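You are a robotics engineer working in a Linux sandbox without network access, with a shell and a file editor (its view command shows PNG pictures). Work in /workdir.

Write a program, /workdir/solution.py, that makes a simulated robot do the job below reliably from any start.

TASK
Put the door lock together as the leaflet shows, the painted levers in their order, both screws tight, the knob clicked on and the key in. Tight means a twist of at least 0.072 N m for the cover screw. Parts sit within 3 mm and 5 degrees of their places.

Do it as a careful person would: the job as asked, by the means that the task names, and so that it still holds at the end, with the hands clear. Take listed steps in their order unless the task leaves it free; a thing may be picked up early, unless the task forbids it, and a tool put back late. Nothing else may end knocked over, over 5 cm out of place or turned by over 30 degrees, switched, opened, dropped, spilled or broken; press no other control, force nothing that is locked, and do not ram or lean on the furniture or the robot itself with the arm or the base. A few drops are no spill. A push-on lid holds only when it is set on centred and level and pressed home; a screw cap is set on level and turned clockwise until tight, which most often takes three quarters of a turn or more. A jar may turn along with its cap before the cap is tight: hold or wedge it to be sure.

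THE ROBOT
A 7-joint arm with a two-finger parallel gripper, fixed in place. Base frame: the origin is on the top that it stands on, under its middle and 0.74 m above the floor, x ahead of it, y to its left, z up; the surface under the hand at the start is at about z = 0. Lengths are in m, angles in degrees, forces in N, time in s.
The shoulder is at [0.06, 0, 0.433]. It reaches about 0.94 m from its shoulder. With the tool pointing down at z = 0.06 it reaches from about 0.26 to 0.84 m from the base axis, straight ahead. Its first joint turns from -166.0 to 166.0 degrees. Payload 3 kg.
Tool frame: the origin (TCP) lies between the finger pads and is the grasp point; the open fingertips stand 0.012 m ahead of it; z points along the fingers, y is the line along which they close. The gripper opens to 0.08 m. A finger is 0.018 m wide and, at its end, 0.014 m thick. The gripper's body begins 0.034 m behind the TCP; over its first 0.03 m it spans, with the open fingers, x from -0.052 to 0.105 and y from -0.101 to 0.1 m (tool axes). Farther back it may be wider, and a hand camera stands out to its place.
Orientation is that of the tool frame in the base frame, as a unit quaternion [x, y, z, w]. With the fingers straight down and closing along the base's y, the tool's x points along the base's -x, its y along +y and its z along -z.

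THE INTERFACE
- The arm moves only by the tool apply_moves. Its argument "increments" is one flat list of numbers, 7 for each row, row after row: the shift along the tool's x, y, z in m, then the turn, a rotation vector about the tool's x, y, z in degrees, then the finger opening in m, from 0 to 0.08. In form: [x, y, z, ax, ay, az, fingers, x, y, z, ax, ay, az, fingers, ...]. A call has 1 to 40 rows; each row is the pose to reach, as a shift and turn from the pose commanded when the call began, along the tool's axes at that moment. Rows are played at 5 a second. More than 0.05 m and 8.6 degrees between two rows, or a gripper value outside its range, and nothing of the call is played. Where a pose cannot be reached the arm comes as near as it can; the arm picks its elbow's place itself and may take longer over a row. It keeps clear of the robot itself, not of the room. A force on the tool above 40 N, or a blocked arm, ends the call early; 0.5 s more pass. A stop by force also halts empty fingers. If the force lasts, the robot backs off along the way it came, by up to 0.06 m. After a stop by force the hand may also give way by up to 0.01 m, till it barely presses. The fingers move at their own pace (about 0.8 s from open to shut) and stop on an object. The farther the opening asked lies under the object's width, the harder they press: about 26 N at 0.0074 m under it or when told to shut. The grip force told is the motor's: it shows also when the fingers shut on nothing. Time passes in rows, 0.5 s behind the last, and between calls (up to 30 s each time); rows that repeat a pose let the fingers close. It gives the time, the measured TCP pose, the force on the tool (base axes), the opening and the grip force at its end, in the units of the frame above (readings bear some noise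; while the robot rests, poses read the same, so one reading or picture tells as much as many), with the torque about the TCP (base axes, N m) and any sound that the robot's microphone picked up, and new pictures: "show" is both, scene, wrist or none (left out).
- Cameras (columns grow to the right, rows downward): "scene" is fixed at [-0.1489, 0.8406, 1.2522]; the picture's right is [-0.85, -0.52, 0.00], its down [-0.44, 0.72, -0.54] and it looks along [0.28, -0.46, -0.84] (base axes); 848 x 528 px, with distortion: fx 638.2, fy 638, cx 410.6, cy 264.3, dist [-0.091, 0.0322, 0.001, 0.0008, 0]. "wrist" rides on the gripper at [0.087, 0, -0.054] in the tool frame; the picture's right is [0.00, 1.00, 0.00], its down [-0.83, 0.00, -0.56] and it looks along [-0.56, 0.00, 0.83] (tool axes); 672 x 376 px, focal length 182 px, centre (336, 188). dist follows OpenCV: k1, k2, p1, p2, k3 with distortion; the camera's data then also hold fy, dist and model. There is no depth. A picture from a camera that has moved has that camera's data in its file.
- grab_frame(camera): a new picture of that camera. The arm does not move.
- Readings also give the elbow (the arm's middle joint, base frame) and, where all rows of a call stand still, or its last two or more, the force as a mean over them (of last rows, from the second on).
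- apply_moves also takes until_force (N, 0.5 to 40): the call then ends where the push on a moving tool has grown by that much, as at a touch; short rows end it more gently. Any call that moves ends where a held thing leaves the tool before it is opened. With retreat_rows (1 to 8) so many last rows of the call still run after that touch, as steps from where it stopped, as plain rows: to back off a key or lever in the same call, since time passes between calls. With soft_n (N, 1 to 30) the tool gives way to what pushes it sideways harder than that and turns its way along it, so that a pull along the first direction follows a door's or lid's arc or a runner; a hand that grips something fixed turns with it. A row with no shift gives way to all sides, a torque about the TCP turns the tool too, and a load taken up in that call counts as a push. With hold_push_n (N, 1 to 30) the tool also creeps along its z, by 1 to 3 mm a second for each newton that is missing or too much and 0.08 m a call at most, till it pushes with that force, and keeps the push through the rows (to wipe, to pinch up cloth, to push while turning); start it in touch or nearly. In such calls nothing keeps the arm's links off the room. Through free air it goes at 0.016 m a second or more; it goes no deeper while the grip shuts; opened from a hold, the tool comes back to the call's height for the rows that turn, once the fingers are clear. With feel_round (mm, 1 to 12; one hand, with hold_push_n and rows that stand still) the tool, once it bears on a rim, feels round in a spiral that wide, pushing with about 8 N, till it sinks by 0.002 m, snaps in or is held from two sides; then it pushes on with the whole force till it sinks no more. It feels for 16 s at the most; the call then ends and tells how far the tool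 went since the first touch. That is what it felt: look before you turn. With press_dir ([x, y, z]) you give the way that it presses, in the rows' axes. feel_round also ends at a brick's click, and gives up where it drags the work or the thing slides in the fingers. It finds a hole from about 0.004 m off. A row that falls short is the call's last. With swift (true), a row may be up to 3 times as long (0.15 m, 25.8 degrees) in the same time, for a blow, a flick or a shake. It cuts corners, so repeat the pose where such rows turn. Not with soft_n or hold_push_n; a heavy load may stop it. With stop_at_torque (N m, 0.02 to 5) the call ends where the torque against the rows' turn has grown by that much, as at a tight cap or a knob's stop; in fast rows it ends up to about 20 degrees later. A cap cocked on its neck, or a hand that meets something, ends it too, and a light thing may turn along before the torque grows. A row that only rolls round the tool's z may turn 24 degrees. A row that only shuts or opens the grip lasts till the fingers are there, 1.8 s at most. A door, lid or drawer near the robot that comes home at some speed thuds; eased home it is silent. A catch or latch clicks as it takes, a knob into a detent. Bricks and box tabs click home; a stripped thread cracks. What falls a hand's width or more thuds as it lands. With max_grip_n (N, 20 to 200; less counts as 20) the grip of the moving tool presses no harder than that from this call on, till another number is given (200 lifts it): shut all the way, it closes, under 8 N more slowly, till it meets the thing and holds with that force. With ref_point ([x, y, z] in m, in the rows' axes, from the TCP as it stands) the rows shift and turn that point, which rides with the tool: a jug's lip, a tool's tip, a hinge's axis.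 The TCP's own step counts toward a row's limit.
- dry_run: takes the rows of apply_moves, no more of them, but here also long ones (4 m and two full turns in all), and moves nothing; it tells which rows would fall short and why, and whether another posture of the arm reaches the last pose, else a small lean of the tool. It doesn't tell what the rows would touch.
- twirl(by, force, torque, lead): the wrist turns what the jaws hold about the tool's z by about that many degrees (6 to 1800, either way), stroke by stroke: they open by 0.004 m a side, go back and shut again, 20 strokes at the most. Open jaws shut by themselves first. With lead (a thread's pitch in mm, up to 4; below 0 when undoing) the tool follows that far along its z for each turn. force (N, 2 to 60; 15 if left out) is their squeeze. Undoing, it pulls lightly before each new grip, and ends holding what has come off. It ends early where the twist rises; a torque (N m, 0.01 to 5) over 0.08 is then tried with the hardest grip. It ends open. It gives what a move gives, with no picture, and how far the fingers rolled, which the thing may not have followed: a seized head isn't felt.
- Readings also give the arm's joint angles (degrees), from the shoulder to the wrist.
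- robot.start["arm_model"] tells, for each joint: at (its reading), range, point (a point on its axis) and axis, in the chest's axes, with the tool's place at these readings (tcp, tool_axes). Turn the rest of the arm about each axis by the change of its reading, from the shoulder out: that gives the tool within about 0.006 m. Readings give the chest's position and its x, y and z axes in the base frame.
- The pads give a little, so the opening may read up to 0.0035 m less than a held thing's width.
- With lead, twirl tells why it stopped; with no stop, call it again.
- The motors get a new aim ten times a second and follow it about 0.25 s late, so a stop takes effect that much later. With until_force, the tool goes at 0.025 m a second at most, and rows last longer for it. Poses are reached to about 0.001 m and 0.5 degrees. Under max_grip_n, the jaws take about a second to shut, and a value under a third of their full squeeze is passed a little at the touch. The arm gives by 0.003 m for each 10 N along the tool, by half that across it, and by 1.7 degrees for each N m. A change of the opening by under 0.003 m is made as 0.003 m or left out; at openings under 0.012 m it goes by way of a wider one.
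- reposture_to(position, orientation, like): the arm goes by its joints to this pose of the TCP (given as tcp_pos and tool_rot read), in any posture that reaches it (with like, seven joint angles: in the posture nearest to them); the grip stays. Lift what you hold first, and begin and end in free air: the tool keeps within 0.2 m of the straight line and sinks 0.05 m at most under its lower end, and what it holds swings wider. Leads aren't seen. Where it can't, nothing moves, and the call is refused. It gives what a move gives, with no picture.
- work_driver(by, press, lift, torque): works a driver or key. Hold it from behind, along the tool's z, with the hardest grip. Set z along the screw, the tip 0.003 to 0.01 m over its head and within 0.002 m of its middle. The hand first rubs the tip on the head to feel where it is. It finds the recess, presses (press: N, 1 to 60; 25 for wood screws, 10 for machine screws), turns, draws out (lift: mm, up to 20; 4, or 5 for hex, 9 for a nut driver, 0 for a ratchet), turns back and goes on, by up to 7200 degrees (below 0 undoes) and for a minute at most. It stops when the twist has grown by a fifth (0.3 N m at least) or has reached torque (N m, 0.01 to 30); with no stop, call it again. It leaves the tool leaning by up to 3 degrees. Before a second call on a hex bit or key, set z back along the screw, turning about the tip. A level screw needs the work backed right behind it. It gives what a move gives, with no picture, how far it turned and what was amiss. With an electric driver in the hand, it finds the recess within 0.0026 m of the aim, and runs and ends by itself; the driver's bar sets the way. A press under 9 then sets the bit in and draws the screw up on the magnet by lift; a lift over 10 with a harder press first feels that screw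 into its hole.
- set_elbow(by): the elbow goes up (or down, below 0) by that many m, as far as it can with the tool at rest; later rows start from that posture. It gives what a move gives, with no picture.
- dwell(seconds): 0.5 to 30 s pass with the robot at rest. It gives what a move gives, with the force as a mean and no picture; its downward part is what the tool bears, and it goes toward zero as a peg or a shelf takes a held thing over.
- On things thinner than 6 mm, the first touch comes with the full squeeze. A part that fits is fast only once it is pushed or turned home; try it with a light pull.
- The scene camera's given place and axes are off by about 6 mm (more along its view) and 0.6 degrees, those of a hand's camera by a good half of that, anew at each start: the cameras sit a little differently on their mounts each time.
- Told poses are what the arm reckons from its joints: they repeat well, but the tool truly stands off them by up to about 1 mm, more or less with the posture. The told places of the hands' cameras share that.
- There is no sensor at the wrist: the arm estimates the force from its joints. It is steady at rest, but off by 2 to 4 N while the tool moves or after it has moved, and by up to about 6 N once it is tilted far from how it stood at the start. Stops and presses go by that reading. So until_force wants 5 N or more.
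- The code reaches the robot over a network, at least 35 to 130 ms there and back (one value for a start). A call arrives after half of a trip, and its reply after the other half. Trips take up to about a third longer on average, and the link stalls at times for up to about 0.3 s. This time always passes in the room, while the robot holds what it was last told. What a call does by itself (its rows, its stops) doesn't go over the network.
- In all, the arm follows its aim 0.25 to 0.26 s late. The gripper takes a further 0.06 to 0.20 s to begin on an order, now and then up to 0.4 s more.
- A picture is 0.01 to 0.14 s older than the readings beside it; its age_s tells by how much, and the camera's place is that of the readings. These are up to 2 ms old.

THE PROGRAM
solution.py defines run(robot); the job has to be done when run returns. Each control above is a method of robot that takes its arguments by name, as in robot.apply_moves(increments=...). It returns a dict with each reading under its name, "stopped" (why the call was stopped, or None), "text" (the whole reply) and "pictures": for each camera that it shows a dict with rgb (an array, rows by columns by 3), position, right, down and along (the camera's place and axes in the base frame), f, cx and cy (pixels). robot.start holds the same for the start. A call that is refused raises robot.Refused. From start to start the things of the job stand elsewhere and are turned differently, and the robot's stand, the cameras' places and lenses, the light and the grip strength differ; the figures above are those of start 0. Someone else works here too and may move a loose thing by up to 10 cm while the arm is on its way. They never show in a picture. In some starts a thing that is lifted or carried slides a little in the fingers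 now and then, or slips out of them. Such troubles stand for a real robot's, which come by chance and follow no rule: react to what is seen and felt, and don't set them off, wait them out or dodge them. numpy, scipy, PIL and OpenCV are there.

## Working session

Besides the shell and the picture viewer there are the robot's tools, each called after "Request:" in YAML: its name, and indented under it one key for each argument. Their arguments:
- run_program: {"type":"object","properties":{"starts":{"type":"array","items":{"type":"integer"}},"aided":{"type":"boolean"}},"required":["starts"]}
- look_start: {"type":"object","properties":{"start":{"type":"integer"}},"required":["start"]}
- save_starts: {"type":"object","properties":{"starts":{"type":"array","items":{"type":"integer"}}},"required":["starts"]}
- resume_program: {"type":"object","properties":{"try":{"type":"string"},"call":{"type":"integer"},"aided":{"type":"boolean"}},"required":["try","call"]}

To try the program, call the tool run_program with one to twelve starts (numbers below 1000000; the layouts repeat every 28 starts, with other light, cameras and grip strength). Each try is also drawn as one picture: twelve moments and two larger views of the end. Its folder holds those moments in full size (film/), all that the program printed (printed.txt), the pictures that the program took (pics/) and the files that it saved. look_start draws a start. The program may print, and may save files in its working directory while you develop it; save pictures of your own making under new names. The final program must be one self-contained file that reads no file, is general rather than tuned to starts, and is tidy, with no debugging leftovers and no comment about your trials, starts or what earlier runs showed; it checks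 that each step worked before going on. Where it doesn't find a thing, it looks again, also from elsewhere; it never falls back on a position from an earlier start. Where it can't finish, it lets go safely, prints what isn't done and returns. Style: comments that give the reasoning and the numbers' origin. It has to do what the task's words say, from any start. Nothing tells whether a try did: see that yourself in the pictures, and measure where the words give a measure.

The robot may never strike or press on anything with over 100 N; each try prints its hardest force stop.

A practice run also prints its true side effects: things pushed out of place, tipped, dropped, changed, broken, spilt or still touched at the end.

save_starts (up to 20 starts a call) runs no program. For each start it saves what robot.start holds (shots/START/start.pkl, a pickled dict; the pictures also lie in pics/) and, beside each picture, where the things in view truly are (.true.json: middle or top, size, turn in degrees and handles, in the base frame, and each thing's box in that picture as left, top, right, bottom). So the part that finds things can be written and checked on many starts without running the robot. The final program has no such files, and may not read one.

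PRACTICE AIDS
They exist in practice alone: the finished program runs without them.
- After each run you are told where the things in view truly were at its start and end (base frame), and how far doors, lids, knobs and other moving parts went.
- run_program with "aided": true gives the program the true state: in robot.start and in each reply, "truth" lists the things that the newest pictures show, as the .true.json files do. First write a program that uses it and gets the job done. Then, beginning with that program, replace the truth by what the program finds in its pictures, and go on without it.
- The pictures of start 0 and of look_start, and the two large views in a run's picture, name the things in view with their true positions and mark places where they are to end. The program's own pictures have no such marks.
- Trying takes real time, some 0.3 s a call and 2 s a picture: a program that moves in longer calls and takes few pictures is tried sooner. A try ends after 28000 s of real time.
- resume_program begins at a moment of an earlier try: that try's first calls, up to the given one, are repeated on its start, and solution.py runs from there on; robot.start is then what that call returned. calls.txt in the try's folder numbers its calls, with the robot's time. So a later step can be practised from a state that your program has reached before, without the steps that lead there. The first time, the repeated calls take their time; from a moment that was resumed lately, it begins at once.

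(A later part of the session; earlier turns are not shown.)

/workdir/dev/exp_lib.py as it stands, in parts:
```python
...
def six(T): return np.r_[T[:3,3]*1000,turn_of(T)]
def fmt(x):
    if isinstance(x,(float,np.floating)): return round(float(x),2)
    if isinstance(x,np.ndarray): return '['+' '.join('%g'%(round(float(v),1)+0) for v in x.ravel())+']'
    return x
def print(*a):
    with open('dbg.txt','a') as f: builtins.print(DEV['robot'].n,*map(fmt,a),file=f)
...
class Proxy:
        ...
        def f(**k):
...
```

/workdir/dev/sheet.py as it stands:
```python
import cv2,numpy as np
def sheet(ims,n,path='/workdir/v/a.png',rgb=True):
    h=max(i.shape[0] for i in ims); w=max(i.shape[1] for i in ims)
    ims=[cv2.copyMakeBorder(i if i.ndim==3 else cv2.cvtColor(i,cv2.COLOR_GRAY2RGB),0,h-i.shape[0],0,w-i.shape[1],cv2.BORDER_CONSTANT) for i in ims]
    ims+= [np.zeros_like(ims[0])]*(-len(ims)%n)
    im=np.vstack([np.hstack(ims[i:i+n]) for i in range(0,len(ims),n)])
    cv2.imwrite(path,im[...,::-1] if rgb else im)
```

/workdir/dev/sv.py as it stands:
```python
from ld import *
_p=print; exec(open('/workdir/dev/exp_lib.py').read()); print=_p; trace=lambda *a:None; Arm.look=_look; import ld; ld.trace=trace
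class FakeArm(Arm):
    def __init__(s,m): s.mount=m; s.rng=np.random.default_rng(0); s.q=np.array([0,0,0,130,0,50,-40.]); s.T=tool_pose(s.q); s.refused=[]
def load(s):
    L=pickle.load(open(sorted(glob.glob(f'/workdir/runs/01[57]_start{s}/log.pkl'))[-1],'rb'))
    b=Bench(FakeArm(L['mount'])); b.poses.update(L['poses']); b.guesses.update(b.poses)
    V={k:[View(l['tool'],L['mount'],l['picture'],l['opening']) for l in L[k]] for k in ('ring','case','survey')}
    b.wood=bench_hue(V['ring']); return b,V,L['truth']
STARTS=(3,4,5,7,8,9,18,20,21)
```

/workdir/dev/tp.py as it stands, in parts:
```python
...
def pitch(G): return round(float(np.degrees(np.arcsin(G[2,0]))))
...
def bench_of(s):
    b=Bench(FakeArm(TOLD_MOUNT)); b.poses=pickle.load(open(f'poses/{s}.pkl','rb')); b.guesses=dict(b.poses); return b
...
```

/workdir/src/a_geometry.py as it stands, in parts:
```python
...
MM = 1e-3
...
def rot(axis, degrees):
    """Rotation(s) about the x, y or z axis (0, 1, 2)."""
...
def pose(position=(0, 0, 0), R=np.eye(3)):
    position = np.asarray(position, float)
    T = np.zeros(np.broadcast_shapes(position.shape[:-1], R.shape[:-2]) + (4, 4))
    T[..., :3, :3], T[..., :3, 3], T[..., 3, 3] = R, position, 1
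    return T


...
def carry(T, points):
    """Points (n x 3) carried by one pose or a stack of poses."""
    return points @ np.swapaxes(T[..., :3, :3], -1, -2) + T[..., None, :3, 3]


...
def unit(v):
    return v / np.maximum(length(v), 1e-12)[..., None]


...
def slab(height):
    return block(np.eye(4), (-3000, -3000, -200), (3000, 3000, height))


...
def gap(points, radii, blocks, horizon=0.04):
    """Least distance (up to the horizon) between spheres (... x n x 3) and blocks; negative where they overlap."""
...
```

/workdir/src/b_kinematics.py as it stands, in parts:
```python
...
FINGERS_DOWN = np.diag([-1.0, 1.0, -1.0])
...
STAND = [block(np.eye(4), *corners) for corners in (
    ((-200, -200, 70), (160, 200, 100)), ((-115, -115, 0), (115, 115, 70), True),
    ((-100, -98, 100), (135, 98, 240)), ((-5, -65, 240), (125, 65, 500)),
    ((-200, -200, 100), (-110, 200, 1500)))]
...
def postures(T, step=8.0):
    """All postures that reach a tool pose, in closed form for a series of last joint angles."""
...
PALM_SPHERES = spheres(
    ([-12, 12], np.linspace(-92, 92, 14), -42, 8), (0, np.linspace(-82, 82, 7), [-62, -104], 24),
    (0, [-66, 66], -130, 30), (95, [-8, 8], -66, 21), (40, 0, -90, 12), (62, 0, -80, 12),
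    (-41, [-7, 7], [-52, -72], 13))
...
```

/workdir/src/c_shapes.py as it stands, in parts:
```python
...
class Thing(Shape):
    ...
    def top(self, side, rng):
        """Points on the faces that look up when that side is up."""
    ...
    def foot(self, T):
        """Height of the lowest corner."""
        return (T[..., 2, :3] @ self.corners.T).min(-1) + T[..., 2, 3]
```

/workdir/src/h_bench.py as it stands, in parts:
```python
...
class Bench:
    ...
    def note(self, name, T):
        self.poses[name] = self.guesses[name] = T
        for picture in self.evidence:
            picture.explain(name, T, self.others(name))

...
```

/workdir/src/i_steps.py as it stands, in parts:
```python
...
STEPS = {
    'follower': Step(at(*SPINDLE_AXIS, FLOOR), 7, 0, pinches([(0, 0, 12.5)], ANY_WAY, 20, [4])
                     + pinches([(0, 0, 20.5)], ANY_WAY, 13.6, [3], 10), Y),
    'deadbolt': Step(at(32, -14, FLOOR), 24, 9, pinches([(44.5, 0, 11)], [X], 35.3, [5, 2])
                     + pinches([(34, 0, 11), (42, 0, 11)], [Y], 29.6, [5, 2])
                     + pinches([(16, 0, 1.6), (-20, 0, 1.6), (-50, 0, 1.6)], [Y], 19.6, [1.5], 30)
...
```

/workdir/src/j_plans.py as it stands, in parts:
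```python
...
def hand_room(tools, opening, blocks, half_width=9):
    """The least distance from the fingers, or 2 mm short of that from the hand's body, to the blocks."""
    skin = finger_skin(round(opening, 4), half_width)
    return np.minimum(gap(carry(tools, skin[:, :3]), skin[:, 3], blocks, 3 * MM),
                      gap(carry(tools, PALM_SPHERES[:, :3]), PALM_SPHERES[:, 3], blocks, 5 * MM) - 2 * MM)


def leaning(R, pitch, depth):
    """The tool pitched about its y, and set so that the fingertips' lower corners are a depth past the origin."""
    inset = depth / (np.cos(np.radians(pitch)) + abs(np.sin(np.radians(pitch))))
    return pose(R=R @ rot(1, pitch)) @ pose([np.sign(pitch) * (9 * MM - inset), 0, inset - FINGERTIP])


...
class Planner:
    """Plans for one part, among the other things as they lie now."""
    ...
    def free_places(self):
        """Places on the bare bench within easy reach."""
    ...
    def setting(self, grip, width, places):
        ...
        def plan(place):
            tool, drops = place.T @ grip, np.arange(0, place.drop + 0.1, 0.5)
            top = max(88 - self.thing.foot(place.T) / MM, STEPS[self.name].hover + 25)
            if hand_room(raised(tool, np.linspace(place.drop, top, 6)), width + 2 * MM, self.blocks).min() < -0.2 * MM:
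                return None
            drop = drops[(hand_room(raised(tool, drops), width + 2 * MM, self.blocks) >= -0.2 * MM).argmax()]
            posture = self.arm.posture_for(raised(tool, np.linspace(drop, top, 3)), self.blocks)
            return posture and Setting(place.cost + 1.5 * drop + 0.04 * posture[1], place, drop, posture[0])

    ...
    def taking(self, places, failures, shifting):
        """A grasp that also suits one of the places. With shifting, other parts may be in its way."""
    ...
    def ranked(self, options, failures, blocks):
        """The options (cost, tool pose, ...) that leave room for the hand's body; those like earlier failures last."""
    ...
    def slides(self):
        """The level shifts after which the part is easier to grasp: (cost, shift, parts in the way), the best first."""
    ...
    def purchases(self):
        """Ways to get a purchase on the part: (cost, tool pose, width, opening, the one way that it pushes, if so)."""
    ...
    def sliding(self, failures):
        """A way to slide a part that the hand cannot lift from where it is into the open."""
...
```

```bash
cd /workdir/dev; cat > why.py <<'E'
from tp import *
from collections import Counter
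import linecache
def why(f):
    C=Counter()
    def prof(fr,ev,arg):
        if ev=='return' and fr.f_code.co_name in('plan','posture_for','ranked'):
            n=fr.f_code.co_qualname.replace('Planner.','').replace('.<locals>','')
            C[(n,fr.f_lineno,len(arg) if n=='ranked' else bool(arg))]+=1
    sys.setprofile(prof); f(); sys.setprofile(None); return ' '.join(f'{k[0]}:{k[1]}:{k[2]}x{v}' for k,v in C.items())
ims=[]
for a in sys.argv[1:]:
    s,n=a.split(':'); b=bench_of(s); n=[k for k in STEPS if k.startswith(n)][0]
    for m in STEPS:
        if m==n: break
        b.note(m,b.poses['case']@STEPS[m].seat); b.fitted.append(m)
    P=Planner(b,n); print(a,fmt(six(P.T)),'foot',fmt(P.thing.foot(P.T)*1000),'slides',len(P.slides()))
    print('  take',why(lambda:P.taking(P.free_places(),[],True))); print('  slide',why(lambda:P.sliding([])))
    ims.append(top(b.poses,c=P.middle,span=380,size=300,title=a))
while len(ims)%5: ims.append(ims[0]*0)
cv2.imwrite('/workdir/v/a.png',np.vstack([np.hstack(ims[i:i+5]) for i in range(0,len(ims),5)])[...,::-1])
E
timeout -s INT 300 python3 why.py 3:sec 6:spr 8:spr 8:keep 9:blue 14:blue 24:blue 11:sec 20:rose 23:rose 23:spr 21:cov 27:red 27:snib 14:knob; grep -n "return None" ../src/j_plans.py | cut -c1-20 | tr '\n' ' '
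```

```text
3:sec [479.8 -63.2 3.1 -43.1 72.5 51.3] foot 0.7 slides 252
  take ranked:208:4x1 taking.plan:176:Falsex4
  slide ranked:208:15x1 sliding.plan:273:Falsex8 sliding.plan:281:Falsex7
6:spr [385.5 495.3 9.4 0 0 175.7] foot 2.83 slides 0
  take ranked:208:120x1 taking.plan:176:Falsex120
  slide ranked:208:266x1 sliding.plan:273:Falsex257 sliding.plan:281:Falsex9
8:spr [72.7 -176.6 6.1 0.4 0.2 -106.7] foot -0.58 slides 666
  take ranked:208:0x1
  slide ranked:208:2x1 sliding.plan:273:Falsex2
8:keep [334.3 -774.4 -0.8 0.8 0.8 -90.3] foot -1.17 slides 598
  take ranked:208:142x1 Arm.posture_for:91:Falsex142 taking.plan:190:Falsex142
  slide ranked:208:325x1 sliding.plan:281:Falsex3 sliding.plan:273:Falsex2
9:blue [186.8 165.7 15.3 2.5 -2.1 -91.8] foot 14.13 slides 1953
  take ranked:208:0x1
  slide ranked:208:10x1 sliding.plan:281:Falsex8 sliding.plan:273:Falsex2
14:blue [156 182.1 15.8 1.7 -1.1 -47.7] foot 15.44 slides 1922
  take ranked:208:0x1
  slide ranked:208:8x1 sliding.plan:281:Falsex7 sliding.plan:273:Falsex1
24:blue [200 156.9 15.3 0 0 -93.6] foot 15.27 slides 1899
  take ranked:208:0x1
  slide ranked:208:9x1 sliding.plan:281:Falsex7 sliding.plan:273:Falsex2
11:sec [225.2 -213.2 0.9 88.4 17.7 -132.8] foot -1.2 slides 1390
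  take ranked:208:49x1 taking.plan:176:Falsex7 Arm.posture_for:98:Truex54 ranked:208:31x2 setting.plan:151:Truex48 taking.plan:194:Truex6 ranked:208:40x3 ranked:208:41x1 taking.plan:179:Falsex2
  slide ranked:208:127x1 Arm.posture_for:98:Truex6 sliding.plan:280:Truex6 sliding.plan:273:Falsex8
20:rose [162.4 162.4 0 -0.4 -0.7 -59.3] foot -0.21 slides 486
  take ranked:208:0x1
  slide ranked:208:2x1 sliding.plan:273:Falsex2
23:rose [204.5 -94 0.5 0 0 179.3] foot 0.5 slides 36
  take ranked:208:0x1
  slide ranked:208:9x1 sliding.plan:281:Falsex5 sliding.plan:273:Falsex4
23:spr [163.6 -186.3 6.7 0 0 18.9] foot 0.06 slides 614
  take ranked:208:0x1
  slide ranked:208:0x1
21:cov [145.4 -155.4 -0.6 -0.4 0.5 -140.7] foot -1.4 slides 405
  take ranked:208:0x1
  slide ranked:208:1x1 sliding.plan:281:Falsex1
27:red [371.6 584 14.2 -17.8 19.3 -88.8] foot 7.94 slides 0
  take ranked:208:231x1 taking.plan:176:Falsex231
  slide ranked:208:514x1 sliding.plan:273:Falsex469 sliding.plan:281:Falsex5
27:snib [437.5 48.8 -0.5 0 0 -163.1] foot -0.5 slides 24
  take ranked:208:0x1
  slide ranked:208:0x1
14:knob [157.4 -186.4 1.4 0 0 -49.1] foot 1.39 slides 772
  take ranked:208:33x1 Arm.posture_for:98:Truex54 ranked:208:24x6 setting.plan:151:Truex48 Arm.posture_for:98:Falsex6 setting.plan:151:Falsex8 taking.plan:194:Truex6 Arm.posture_for:91:Falsex2 taking.plan:195:Falsex2 taking.plan:176:Falsex9
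  slide ranked:208:39x1 Arm.posture_for:98:Truex6 sliding.plan:280:Truex6
148:                 176:                 179:                 190:                 195:            retu 273:                 281:            retu 
```

View /workdir/v/a.png

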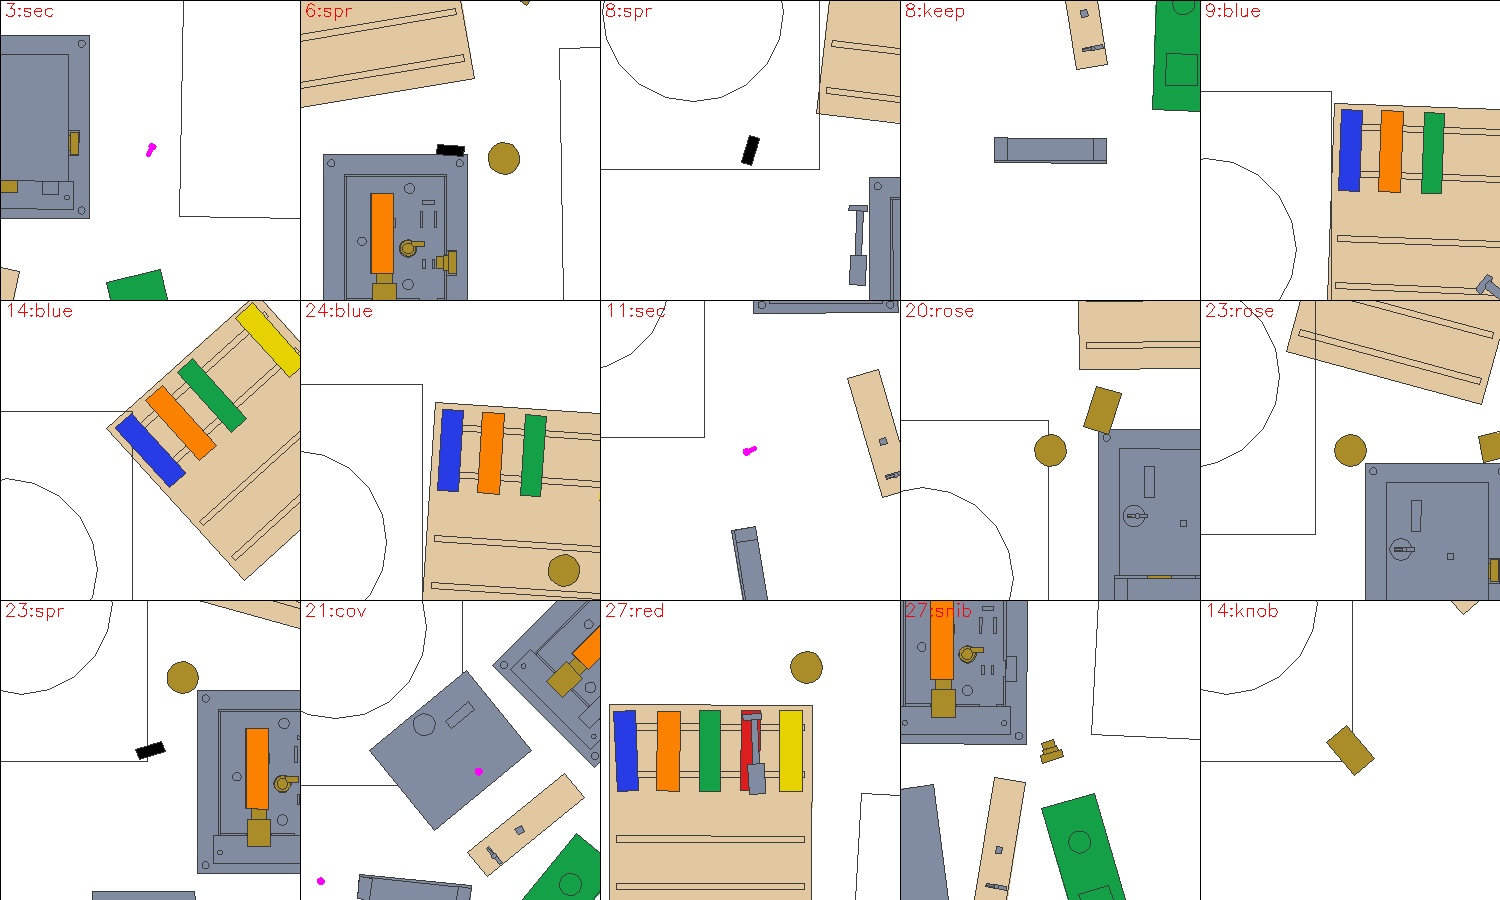

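```bash
cd /workdir/dev; cat > t.py <<'E'
from tp import *
for z in (1,12,20):
  o=[]
  for p in (-35,-30,-25,-15,0,30,38,45,52,60,65,70,78):
    R=FINGERS_DOWN if p>0 else rot(2,180)@FINGERS_DOWN
    xs=np.arange(100,260); tools=pose(np.c_[xs,0*xs,0*xs+z]*MM)@leaning(R,p,0); ok=hand_room(tools,.014,STAND[:1])>0
    o.append(f"{p}:{xs[ok.argmax()]-160}({gap(carry(tools[0],PALM_SPHERES[:,:3]),PALM_SPHERES[:,3],[slab(0)],1)*1000:.0f},{len(postures(tools[ok.argmax()]))})")
  print(z,*o)
for s,n in((24,'blue lever'),(14,'blue lever'),(8,'keep')):
  b=bench_of(s); P=Planner(b,n); sl=P.slides(); print([ (round(c),fmt(x*1000)) for c,x,_ in sl[:5]])
  for c,tool,w,op,way in P.ranked(P.purchases(),[],P.fixed):
    if len(postures(tool)): print(round(c),pitch(tool),fmt(tool[:3,3]*1000),op,fmt(way),fmt(hand_room(tool,op,P.blocks)*1000),way is not None and sum(unit(x[1])@way>.985 for x in sl))
E
timeout -s INT 300 python3 t.py
```

```text
1 -35:20(-5,32) -30:27(5,36) -25:34(14,43) -15:47(33,50) 0:57(47,50) 30:62(27,28) 38:-12(19,31) 45:-22(11,26) 52:-25(2,17) 60:-33(-8,20) 65:-40(-14,21) 70:-48(-20,21) 78:-41(-30,22)
12 -35:20(6,29) -30:27(16,35) -25:34(25,40) -15:47(44,50) 0:57(58,50) 30:2(38,44) 38:-7(30,32) 45:-14(22,26) 52:-23(13,18) 60:-37(3,20) 65:-45(-3,21) 70:-52(-9,21) 78:-60(-19,22)
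20 -35:20(14,29) -30:27(24,36) -25:34(33,38) -15:47(52,47) 0:57(66,46) 30:2(46,41) 38:-6(38,28) 45:-13(30,21) 52:-19(21,22) 60:-27(11,22) 65:-34(5,22) 70:-46(-1,22) 78:-60(-11,22)
[(5, '[0 130 0]'), (5, '[0 120 0]'), (6, '[0 140 0]'), (6, '[-10 140 0]'), (6, '[0 150 0]')]
17 -15 [224.7 113.2 27.2] 0.014 [-1 0.1 0] 1.81 0
19 -25 [221.2 113.4 27.9] 0.014 [-1 0.1 0] 3.0 0
21 38 [220.6 113.5 28.3] 0.014 [-1 0.1 0] 3.0 0
21 30 [220.5 113.5 28.2] 0.014 [-1 0.1 0] 3.0 0
22 45 [220.4 113.5 28.1] 0.014 [-1 0.1 0] 3.0 0
22 0 [222.3 113.4 25.3] 0.014 [-1 0.1 0] 2.1 0
23 52 [220.2 113.5 27.7] 0.014 [-1 0.1 0] -5.28 0
24 52 [175 116.3 27.7] 0.014 [1 -0.1 0] -5.14 159
29 60 [200.7 179.8 27.1] 0.014 [-0.1 -1 0] 2.55 0
[(8, '[110 -160 0]'), (8, '[120 -160 0]'), (8, '[110 -170 0]'), (8, '[120 -170 0]'), (8, '[110 -180 0]')]
21 38 [201.6 166.7 28.4] 0.014 [-0.7 -0.7 0] 3.0 0
22 -25 [205 169.8 28.1] 0.014 [-0.7 -0.7 0] 2.52 0
22 45 [201.5 166.6 28.3] 0.014 [-0.7 -0.7 0] 2.93 0
22 30 [203 168 28.3] 0.014 [-0.7 -0.7 0] 3.0 0
23 52 [202.8 167.8 27.9] 0.014 [-0.7 -0.7 0] -5.52 0
28 -15 [204.6 169.5 27.4] 0.014 [-0.7 -0.7 0] 1.43 0
29 52 [226.2 104.1 27.9] 0.014 [-0.7 0.7 0] 3.0 231
32 45 [226.3 104 28.3] 0.014 [-0.7 0.7 0] 3.0 231
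[(4, '[-50 80 0]'), (4, '[-60 80 0]'), (4, '[-50 90 0]'), (4, '[-70 80 0]'), (4, '[-60 90 0]')]
17 15 [331.4 -747.6 14.9] 0.014 [0 -1 0] 1.27 0
17 -15 [331.4 -747.6 14.9] 0.014 [0 -1 0] 1.27 0
19 -25 [331.4 -747.1 15.7] 0.014 [0 -1 0] 1.39 0
20 30 [331.4 -747.8 15.9] 0.014 [0 -1 0] 1.44 0
21 38 [331.4 -747.7 16] 0.014 [0 -1 0] 1.48 0
```

```bash
cd /workdir; ls; wc -l src/*.py; cat src/i_steps.py
```

```text
dev
pics
runs
shots
solution.py
src
src_bak1
start0
v
   167 src/a_geometry.py
   182 src/b_kinematics.py
   193 src/c_shapes.py
    85 src/d_parts.py
   166 src/e_view.py
   135 src/f_arm.py
   288 src/g_search.py
   212 src/h_bench.py
    73 src/i_steps.py
   284 src/j_plans.py
   277 src/k_hand.py
   187 src/l_job.py
  2249 total
# ----------------------------------------------------------------------------
# The leaflet's steps (mm). A pinch is a point between two opposite faces, the
# direction across them, their distance, and how far under the point the
# fingertips reach; its cost ranks it among the others.
# ----------------------------------------------------------------------------

Pinch = namedtuple('Pinch', 'point across width depth cost')

# seat: the part's pose in the case's frame. hover: the height over it at which the part still clears all.
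# drop: the height from which it may be let go where the fingers do not fit in any deeper.
# facing: the side of the part that the hand camera should see. aside: where, from its seat, it is let go.
# slack: how far short it may stop and yet be past the rims that could hold it up.
# guide: a part with some play of its own that this one has to meet.
Step = namedtuple('Step', 'seat hover drop pinches facing aside slack guide', defaults=[np.zeros(3), at(), 2.3, None])

ANY_WAY = rot(2, np.arange(0, 180, 15)) @ Y


def pinches(points, directions, width, depths, cost=0):
    """Every combination; later points and depths are worse."""
    return [Pinch(np.array(point) * MM, across, width * MM, depth * MM, cost + 2 * i + 6 * k)
            for i, point in enumerate(points) for across in directions for k, depth in enumerate(depths)]


def lever_step(number, name):
    """The levers lie 2.55 mm apart on the pivot's collar; they are held across the belly, near their centre."""
    low, high = THINGS[name].low[1] / MM, THINGS[name].high[1] / MM
    height = 29.4 + 2.55 * number
    return Step(at(*PIVOT, height), RIM + 4 - height, 3,
                pinches([(x, (low + high) / 2, 1.2) for x in (38, 35, 42, 50, 58)], [Y], high - low, [3.2, 1.1]),
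                -X, slack=2.8)


LEVERS = [colour + ' lever' for colour in ('red', 'blue', 'yellow', 'green', 'orange')]
SCREW_PINCHES = pinches([(0, 0, 13.5)], ANY_WAY, 8.6, [3, 1.5]) + pinches([(0, 0, 8)], [Z], 16, [1.5], 10)
STEPS = {
    'follower': Step(at(*SPINDLE_AXIS, FLOOR), 7, 0, pinches([(0, 0, 12.5)], ANY_WAY, 20, [4])
                     + pinches([(0, 0, 20.5)], ANY_WAY, 13.6, [3], 10), Y),
    'deadbolt': Step(at(32, -14, FLOOR), 24, 9, pinches([(44.5, 0, 11)], [X], 35.3, [5, 2])
                     + pinches([(34, 0, 11), (42, 0, 11)], [Y], 29.6, [5, 2])
                     + pinches([(16, 0, 1.6), (-20, 0, 1.6), (-50, 0, 1.6)], [Y], 19.6, [1.5], 30)
                     + pinches([(44.5, y, 9) for y in (-13, 13)], [X], 35.3, [2.5], 20), aside=at(1.2), slack=2.7),
    **{name: lever_step(number, name) for number, name in enumerate(LEVERS)},
    'snib': Step(at(32, 64.5, FLOOR), 24, 9, pinches([(0, 10.5, 13), (0, 7.3, 13)], [X], 28, [5, 2])
                 + pinches([(0, 0, 10)], [Y], 24.6, [4, 2])),
    # A finger just fails to fit between the spring and the wall; 3 mm farther in, the spring rolls into its groove.
    'spring': Step(at(-23, 42.2, 31.6), 24, 18, pinches([(x, 0, 0) for x in (0, 8, -8, 14, -14)], [Y], 13.2, [3.5, 2])
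                   + pinches([(0, 0, 0)], [X], 35, [3.5], 15), aside=at(-0.8, -3), slack=6),
    'latch bolt': Step(at(47, 40, FLOOR), 24, 9, pinches([(x, 2, 9) for x in (2.8, -10, -25)], [Y], 8, [4, 2])
                       + pinches([(22, -2, 12)], [Y], 20, [4, 2], 10) + pinches([(22, -2, 15)], [Y], 20, [2], 20)
                       + pinches([(x, 2, 11.3) for x in (2.8, -10)], [Y], 8, [1.8], 20)
                       + pinches([(31.5, y, 5) for y in (-6, 10)], [X], 37.6, [3], 25)
                       + pinches([(-47, y, 9) for y in (-12.5, 16.5)], [X], 7.1, [4], 35), slack=2.7),
    'cover': Step(at(0, 0, RIM), 6, 0, pinches([(-29, -27, 7.5)], [Y], 12, [4]), slack=1.2),
    # Unscrewed, a screw stands on the start of its thread, 4.5 mm short of home.
    **{name: Step(at(*post, 40.5), 11, 2, SCREW_PINCHES, guide='cover') for name, post in zip(SCREWS, POSTS)},
    'keep': Step(at(99.8, 0, FLOOR), 25, 9, pinches([(0, y, 21) for y in (0, 20, -20, 45, -45)], [X], 30.8, [4, 2])),
    'key': Step(at(*KEY_AXIS, FLOOR), 33, 0, pinches([(0, 0, 57)], [X], 4.4, [7, 3])
                + pinches([(0, 0, 59.7)], [Y], 26, [6, 2], 15), -Y, guide='cover'),
    'spindle': Step(at(*SPINDLE_AXIS, FLOOR), 27, 0, pinches([(0, 0, 46)], [X, Y], 8, [8, 3.5])
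                    + pinches([(0, 0, 10)], [X, Y], 8, [3.5], 6), slack=12, guide='follower'),
    'rose': Step(at(*SPINDLE_AXIS, 48), 37, 3, pinches([(0, 0, 4.5)], ANY_WAY, 40, [3]), slack=6, guide='spindle'),
    'knob': Step(at(*SPINDLE_AXIS, 58), 27, 0, pinches([(0, 0, 35)], [Y], 33, [8, 4])
                 + pinches([(0, 0, 35)], rot(2, [-12, 12]) @ Y, 34.5, [8, 4], 12)
                 + pinches([(0, 0, 36)], [X], 54, [8, 4], 15) + pinches([(0, 0, 14)], ANY_WAY, 22, [5], 25),
                 slack=6, guide='spindle'),
}

# Held by the ends of its tab, the cover (4.5 N) tips in the fingers if lifted; it can be slid that way.
SLIDING_PINCHES = {'cover': pinches([(-37.65, -22.5, 8)], [X], 39.1, [4])}

# Holes that the corner of a fingertip can be hooked into.
HOLES = {'cover': (*SPINDLE_AXIS, 0.5), 'rose': (0, 0, 8)}
```

```bash
cd /workdir; cat src/j_plans.py
```

```text
# ----------------------------------------------------------------------------
# Planning how to take a part up and set it down
# ----------------------------------------------------------------------------

# path: the tool's poses from the part out to free air. posture: the arm's at the path's far end.
Taking = namedtuple('Taking', 'cost path posture width opening in_the_way')
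# path: from the part out to free air, where the slide begins. A width of 0 is for fingers that stay open.
Slide = namedtuple('Slide', Taking._fields + ('shift',))
Place = namedtuple('Place', 'cost T drop in_lock')
Setting = namedtuple('Setting', 'cost place drop posture')

# The hand can lean far with its camera on top (over 0), but only a little the other way.
PITCHES = (0, 15, -15, -25, 30, 38, 45, 52, 60, 70, 78)


def hand_room(tools, opening, blocks, half_width=9):
    """The least distance from the fingers, or 2 mm short of that from the hand's body, to the blocks."""
    skin = finger_skin(round(opening, 4), half_width)
    return np.minimum(gap(carry(tools, skin[:, :3]), skin[:, 3], blocks, 3 * MM),
                      gap(carry(tools, PALM_SPHERES[:, :3]), PALM_SPHERES[:, 3], blocks, 5 * MM) - 2 * MM)


def leaning(R, pitch, depth):
    """The tool pitched about its y, and set so that the fingertips' lower corners are a depth past the origin."""
    inset = depth / (np.cos(np.radians(pitch)) + abs(np.sin(np.radians(pitch))))
    return pose(R=R @ rot(1, pitch)) @ pose([np.sign(pitch) * (9 * MM - inset), 0, inset - FINGERTIP])


def grasps(name, T, choice=None):
    """(cost, tool pose, width) for each pinch, either way round and at several pitches."""
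    step = STEPS[name]
    downs = [-T[:3, 2]] * int(tilt_of(T) < 50) + [-Z] * int(tilt_of(T) > 8)
    for pinch, side, down in product(choice or step.pinches, (1, -1), downs):
        y = side * T[:3, :3] @ pinch.across
        if abs(y[2]) < 0.6:
            x = unit(np.cross(y, down))
            for pitch in PITCHES:
                tool = pose(spot(T, pinch.point)) @ leaning(np.c_[x, y, np.cross(x, y)], pitch, pinch.depth)
                # A thin part is held by the corners of the pads alone if the hand leans.
                lean = (180 - tilt_of(inv(T) @ tool)) * (1.5 if name in LEVERS + ['cover'] and tilt_of(T) < 50 else 0.4)
                awkward = max(pitch - 60, 0) + 20 * abs(y[2]) - 4 * tool[:3, 0] @ T[:3, :3] @ step.facing
                yield pinch.cost + lean + awkward, tool, pinch.width


def cheapest(plans, count):
    """The best of the first few plans, which come roughly in order of cost."""
    return min(islice(filter(None, plans), count), key=first, default=None)


class Planner:
    """Plans for one part, among the other things as they lie now."""

    def __init__(self, bench, name, reserved=()):
        self.bench, self.arm, self.name, self.thing, self.reserved = bench, bench.arm, name, THINGS[name], list(reserved)
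        self.T, self.blocks = bench.guesses[name], bench.blocks(name) + STAND
        self.outline = self.thing.samples[0][:150]
        movable = [other for other in bench.loose() if other not in (name, 'key', 'spindle')]
        self.neighbours = {other: THINGS[other].blocks(bench.poses[other]) for other in movable}
        self.fixed = bench.blocks(name, *movable) + STAND

        # Is something tall near enough to be in the way of the hand's body, and which way leads away from it?
        self.middle, ways = bench.middle(name), rot(2, np.arange(0, 360, 10)) @ X
        self.tall, over = [b for b in self.fixed if b.bounds[5] > 0.09], self.middle * [1, 1, 0] + 0.085 * Z
        self.cramped = gap(over[None], 0, self.tall, 1) < 0.14 or length((over - SHOULDER)[:2]) > 0.73
        self.out = ways[sum(gap((over + far * ways)[:, None], 0, self.tall, 1) for far in (0.03, 0.06, 0.1)).argmax()]

    def next_move(self, failures, clearing):
        """The plan that gets the part farthest: into the lock, else to a free place, else slid into the open.

        Gives the plan and the places that it is meant for.
        """
        aims = [self.free_places()]
        aims = aims if clearing else [self.seats()] + aims
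        best, best_cost = (None, None), np.inf
        for shifting, (detour, places) in product((False, True), enumerate(aims)):
            plan = best_cost > 45 * detour + 30 * shifting + 10 and self.taking(places, failures, shifting)
            if plan and plan.cost + 45 * detour < best_cost:
                best, best_cost = (plan, places), plan.cost + 45 * detour
        plan = best_cost > 60 and self.sliding(failures)
        return (plan, None) if plan and plan.cost + (50 if self.thing.radius > 0.04 else 120) < best_cost else best

    def ground(self, plan):
        """The stretch of the bench that a plan needs free."""
        shift = plan.shift if isinstance(plan, Slide) else (plan.path[-1] - plan.path[0])[:3, 3]
        return [around(self.middle + share * shift, self.thing.radius / MM) for share in np.linspace(0, 1, 6)]

    def lying_on(self):
        """The parts that lifting this one would lift too."""
        found, heights = [], np.array([2, 3.5, 5, 7, 9, 12, 15, 20])
        for other, blocks in self.neighbours.items():
            thing, T = THINGS[other], self.bench.poses[other]
            rising = gap(carry(raised(self.T, heights), self.thing.inner[:200]), 0, blocks, MM)
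            sinking = gap(carry(raised(T, -heights), thing.inner[:200]), 0, self.thing.blocks(self.T), MM)
            if min(rising.min(), sinking.min()) < -0.9 * MM:
                found.append(other)
        return sorted(found, key=lambda other: -self.bench.middle(other)[2])

    def seats(self):
        step = STEPS[self.name]
        return [Place(0, T, step.drop, True) for T in self.bench.poses['case'] @ step.seat @ step.aside @ self.thing.twins]

    def stances(self):
        """(cost, rotation) of the ways to put the part down.

        The hand can turn a part over by little more than a right angle. So one that is not upright
        may be let go leaning, if it will fall the right way; or on a side, as a step on the way.
        """
        thing, T, found = self.thing, self.T, [(0, UPRIGHT)] * (self.name not in ('key', 'spindle'))
        if tilt_of(T) > 50 or not found:
            axes = SIDES[[0, 1, 3, 4]] if abs(T[2, 2]) > 0.7 else [unit(np.cross(T[2, :3], Z))]
            for axis in axes:
                leans = turn(np.outer(np.arange(125), axis))
                rising = np.diff(thing.poise(leans)) > 0
                tipping = rising.argmin()
                found += [(5 + angle / 4, leans[angle]) for angle in range(tipping - 10, 4, -15)[:2]]
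                found.append((30, leans[tipping + rising[tipping:].argmax()]))
            found += [(45, T[:3, :3])] * int(tilt_of(T) > 50)
        return found

    def free_places(self):
        """Places on the bare bench within easy reach."""
        bench, thing = self.bench, self.thing
        points = spread_over(bench.workplace(180), 0.02)
        room = gap(points[:, None], 0, self.blocks[1:] + self.reserved, 0.2) - thing.radius
        depth, reach = carry(inv(bench.frame()), points)[:, 1], length((points - SHOULDER)[:, :2])
        cost = (20 * length(points - self.middle) + 300 * np.maximum(0.08 - room, 0)
                + 300 * (0.13 - gap(points[:, None] + 0.065 * Z, 0, self.tall, 0.13))
                + 200 * np.maximum(np.abs(reach - 0.52) - 0.13, 0) + 500 * np.maximum(-0.46 - depth, 0))
        cost[(room < 0.02) | (depth < thing.radius - 0.54) | (np.abs(reach - 0.52) > 0.23)] = np.inf
        places = []
        for _ in range(3):
            best = cost.argmin()
            for (extra, R), yaw in product(self.stances(), range(0, 360, 45) if np.isfinite(cost[best]) else []):
                T = pose(points[best], rot(2, yaw) @ R) @ pose(-thing.middle)
                # The wrist cannot point the fingers back at the robot, so the top of a lying part should not face away.
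                extra += (extra >= 30) * 25 * abs(T[:3, 2] @ unit(points[best]) + 0.3)
                places.append(Place(0.3 * cost[best] + extra, raised(T, -thing.foot(T) / MM), 6, False))
            cost[length(points - points[best]) < 0.1] = np.inf
        return places

    def setting(self, grip, width, places):
        """How to bring the part to one of the places; grip is the tool's pose in the part's frame."""

        def plan(place):
            tool, drops = place.T @ grip, np.arange(0, place.drop + 0.1, 0.5)
            top = max(88 - self.thing.foot(place.T) / MM, STEPS[self.name].hover + 25)
            if hand_room(raised(tool, np.linspace(place.drop, top, 6)), width + 2 * MM, self.blocks).min() < -0.2 * MM:
                return None
            drop = drops[(hand_room(raised(tool, drops), width + 2 * MM, self.blocks) >= -0.2 * MM).argmax()]
            posture = self.arm.posture_for(raised(tool, np.linspace(drop, top, 3)), self.blocks)
            return posture and Setting(place.cost + 1.5 * drop + 0.04 * posture[1], place, drop, posture[0])

        turning = length(turn_of(inv(self.arm.T) @ [place.T for place in places] @ grip)) if places else []
        options = [(place.cost + angle / 100, place.T @ grip, place) for place, angle in zip(places, turning)]
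        return cheapest((plan(place) for _, _, place in self.ranked(options, [], self.blocks)), 8)

    def clear_path(self, path, opening, blocks):
        """Whether the hand gets through with the part. What the part touches now is its support."""
        tools = along(path, 12 * MM)
        if hand_room(tools, opening, blocks, 10).min() < 0:
            return False
        points = carry(tools @ inv(path[0]) @ self.T, self.outline)
        apart = [b for b in nearby(blocks, points.reshape(-1, 3), 0) if gap(points[0], 0, [b]) > 0]
        return gap(points + 2 * MM * Z, 0, apart).min() > -MM and gap(points, 0, STAND[:1]).min() > 4 * MM

    def to_free_air(self, tool):
        return raised(tool, max(112 - tool[2, 3] / MM, 15))

    def taking(self, places, failures, shifting):
        """A grasp that also suits one of the places. With shifting, other parts may be in its way."""
        blocks, out = nearby(self.fixed if shifting else self.blocks, self.middle[None], 0.4), self.out
        tight = blocks + self.thing.blocks(self.T)

        def plan(cost, tool, width):
            if hand_room(tool, width + 1.5 * MM, tight, 9.7) < 0:
                return None
            spare = next((s for s in (14, 9, 5) if hand_room(tool, width + (s + 1.5) * MM, tight, 9.7) >= 0), None)
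            if spare is None:
                return None
            opening, up = width + spare * MM, unit(Z - tool[:3, 1] * tool[2, 1])
            for detour, way in enumerate((40 * up, -70 * tool[:3, 2], 70 * out + 12 * Z, 150 * out + 20 * Z)):
                path = [tool, pose(way * MM) @ tool, self.to_free_air(pose(way * MM) @ tool)]
                if abs(way @ tool[:3, 1]) > 3:
                    # The fingers have to be off the part before the hand goes sideways.
                    path = [tool, *(pose(14 * MM * up) @ np.array(path))]
                if self.clear_path(path, opening, blocks):
                    posture = self.arm.posture_for(along(path, 0.04), self.fixed)
                    setting = posture and self.setting(inv(self.T) @ tool, width, places)
                    if not setting:
                        return None
                    others = [other for other, own in self.neighbours.items() if shifting and not (
                        self.clear_path(path, opening + 1.5 * MM, own) and hand_room(tool, width, own) > 0)]
                    cost += (14 - spare) ** 2 / 6 + 5 * detour + 0.04 * posture[1] + setting.cost + 30 * len(others)
                    return Taking(cost, path, posture[0], width, opening, others)
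            return None

        return cheapest((plan(*grasp) for grasp in self.ranked(grasps(self.name, self.T), failures, tight)), 6)

    def ranked(self, options, failures, blocks):
        """The options (cost, tool pose, ...) that leave room for the hand's body; those like earlier failures last."""
        options = list(options)
        tools = np.array([option[1] for option in options]).reshape(-1, 4, 4)
        room = gap(carry(tools, PALM_SPHERES[:, :3]), PALM_SPHERES[:, 3], blocks, 5 * MM)
        extra = 15 - gap(carry(tools, PALM_SPHERES[:, :3]), PALM_SPHERES[:, 3], STAND, 15 * MM) / MM
        for failure in failures:
            way = inv(failure) @ tools
            extra += 40 * (length(way[:, :3, 3]) < 15 * MM) * np.maximum(1 - length(turn_of(way)) / 40, 0)
        return sorted(((option[0] + more, *option[1:]) for option, more, free in zip(options, extra, room > 2 * MM)
                       if free), key=first)

    def slides(self):
        """The level shifts after which the part is easier to grasp: (cost, shift, parts in the way), the best first."""
        cells = grid(*[np.arange(-30, 31)] * 2, [0])
        shifts, points = cells * 10 * MM, carry(raised(self.T, 2), self.outline)
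        tools = pose(shifts)[:, None] @ [tool for _, tool, _ in sorted(grasps(self.name, self.T), key=first)[:2]]
        # Here the plate counts as a wall, so that it also matters how far the hand would reach into it.
        walls = self.tall + [block(STAND[0].T, *np.outer([-1, 1], STAND[0].half / MM + 500 * Z))]
        room = gap(carry(tools, PALM_SPHERES[:, :3]), PALM_SPHERES[:, 3], walls, 15 * MM).max(1) / MM
        reach = length((tools[:, 0, :3, 3] - SHOULDER)[:, :2]) / MM
        trouble = 15 - room + 60 * (room < 6) + np.maximum(np.abs(reach - 480) - 250, 0)

        def met(blocks, margin):
            return gap(points + shifts[:, None], 0, blocks) < min(margin, gap(points, 0, blocks) - 0.5 * MM)

        barred = met(self.fixed[1:], 5 * MM) | (carry(inv(self.bench.frame()) @ pose(shifts), points)[..., 1].min(1) < -0.56)
        # A place from which a second slide leads on to a good one is also a gain.
        onward = np.where(barred, 1e3, trouble + 15)
        for _ in range(40):
            onward = np.where(barred, 1e3, np.minimum(onward, cv2.erode(onward.reshape(61, 61), None).ravel() + 1.5))
        trouble = np.minimum(trouble, onward)
        ways = (np.multiply.outer(np.linspace(0, 1, 40), cells).round() @ [61, 1, 0]).astype(int) + len(cells) // 2
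        hits = {other: met(blocks, 22 * MM if self.name in LEVERS else 6 * MM)[ways].any(0)
                for other, blocks in self.neighbours.items()}
        costs = 0.5 * trouble + 40 * length(shifts) + sum((25 if other in SCREWS else 12) * hits[other] for other in hits)
        useful = ~barred[ways].any(0) & (trouble < trouble[len(cells) // 2] - 8)
        return [(costs[i], shifts[i], [other for other in hits if hits[other][i]]) for i in np.argsort(costs) if useful[i]]

    def purchases(self):
        """Ways to get a purchase on the part: (cost, tool pose, width, opening, the one way that it pushes, if so)."""
        T, thing, own = self.T, self.thing, self.thing.blocks(self.T)
        for (cost, tool, width), spare in product(grasps(self.name, T, SLIDING_PINCHES.get(self.name)), (10, 5)):
            if hand_room(tool, width + (spare + 1.5) * MM, own, 9.7) >= 0:
                yield 0.2 * cost + 10 - spare, tool, width, width + spare * MM, None

        # Two fingertips behind one side of the part push it straight.
        corners, centre = carry(T, thing.corners), spot(T, thing.centre)
        for way in (unit(side * [1, 1, 0]) for side in SIDES @ T[:3, :3].T if abs(side[2]) < 0.5):
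            behind = centre * [1, 1, 0] + way * ((corners - centre) @ way).min() + Z * max(thing.foot(T) - 2 * MM, MM)
            for side, pitch in product((1, -1), PITCHES):
                R = np.c_[side * way, side * np.cross(way, Z), -Z]
                tools = pose(behind - np.outer(np.arange(3, 40, 2) * MM, way)) @ leaning(R, pitch, 0)
                for tool in tools[hand_room(tools, 14 * MM, own) > 2.5 * MM][:1]:
                    yield 15 + 0.15 * abs(pitch), tool, 0, 14 * MM, way

        # With the hand rolled, the outer corner of one fingertip is its lowest point.
        for yaw, pitch, roll in product(range(0, 360, 20) if self.name in HOLES else (), (-20, 30, 45), (-16, 16)):
            R, tips = rot(2, yaw) @ FINGERS_DOWN @ rot(1, pitch) @ rot(0, roll), grid([-9, 9], [-49, 49], [12]) * MM
            tool = pose(spot(T, np.array(HOLES[self.name]) * MM), R) @ pose(-tips[(tips @ R[2]).argmin()])
            yield 400 * thing.radius + 0.15 * abs(pitch), tool, 0, 70 * MM, None

    def sliding(self, failures):
        """A way to slide a part that the hand cannot lift from where it is into the open."""
        fixed, slides = nearby(self.fixed, self.middle[None], 0.5), self.slides()
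        own = self.thing.blocks(raised(self.T, -3))

        def plan(cost, tool, width, opening, way):
            over = raised(tool, 0 if width else min(np.ptp(carry(self.T, self.thing.corners)[:, 2]) / MM + 6, 10 if way is None else 60))
            for outside in (raised(over, 40), over @ pose(-70 * MM * Z)):
                path = [tool, over, outside, self.to_free_air(outside)][bool(width):]
                if hand_room(along(path, 12 * MM), opening, self.blocks + own).min() >= 0:
                    break
            else:
                return None
            suitable = (slide for slide in slides if way is None or unit(slide[1]) @ way > 0.985)
            for extra, shift, others in islice(suitable, 0, 60, 2 if way is None else 1):
                whole = along([*(pose(shift) @ np.array(path[::-1])), *path], 15 * MM)
                posture = hand_room(whole, opening, fixed).min() >= 0 and self.arm.posture_for([*whole[::3], whole[-1]], self.fixed)
                if posture:
                    others = others + [other for other, blocks in self.neighbours.items() if hand_room(whole, opening, blocks).min() < 0]
                    return Slide(cost + extra + 0.04 * posture[1], path, posture[0], width, opening, others, shift)
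            return None

        return cheapest((plan(*option) for option in self.ranked(self.purchases(), failures, fixed)
                         if len(postures(option[1]))), 6)
```

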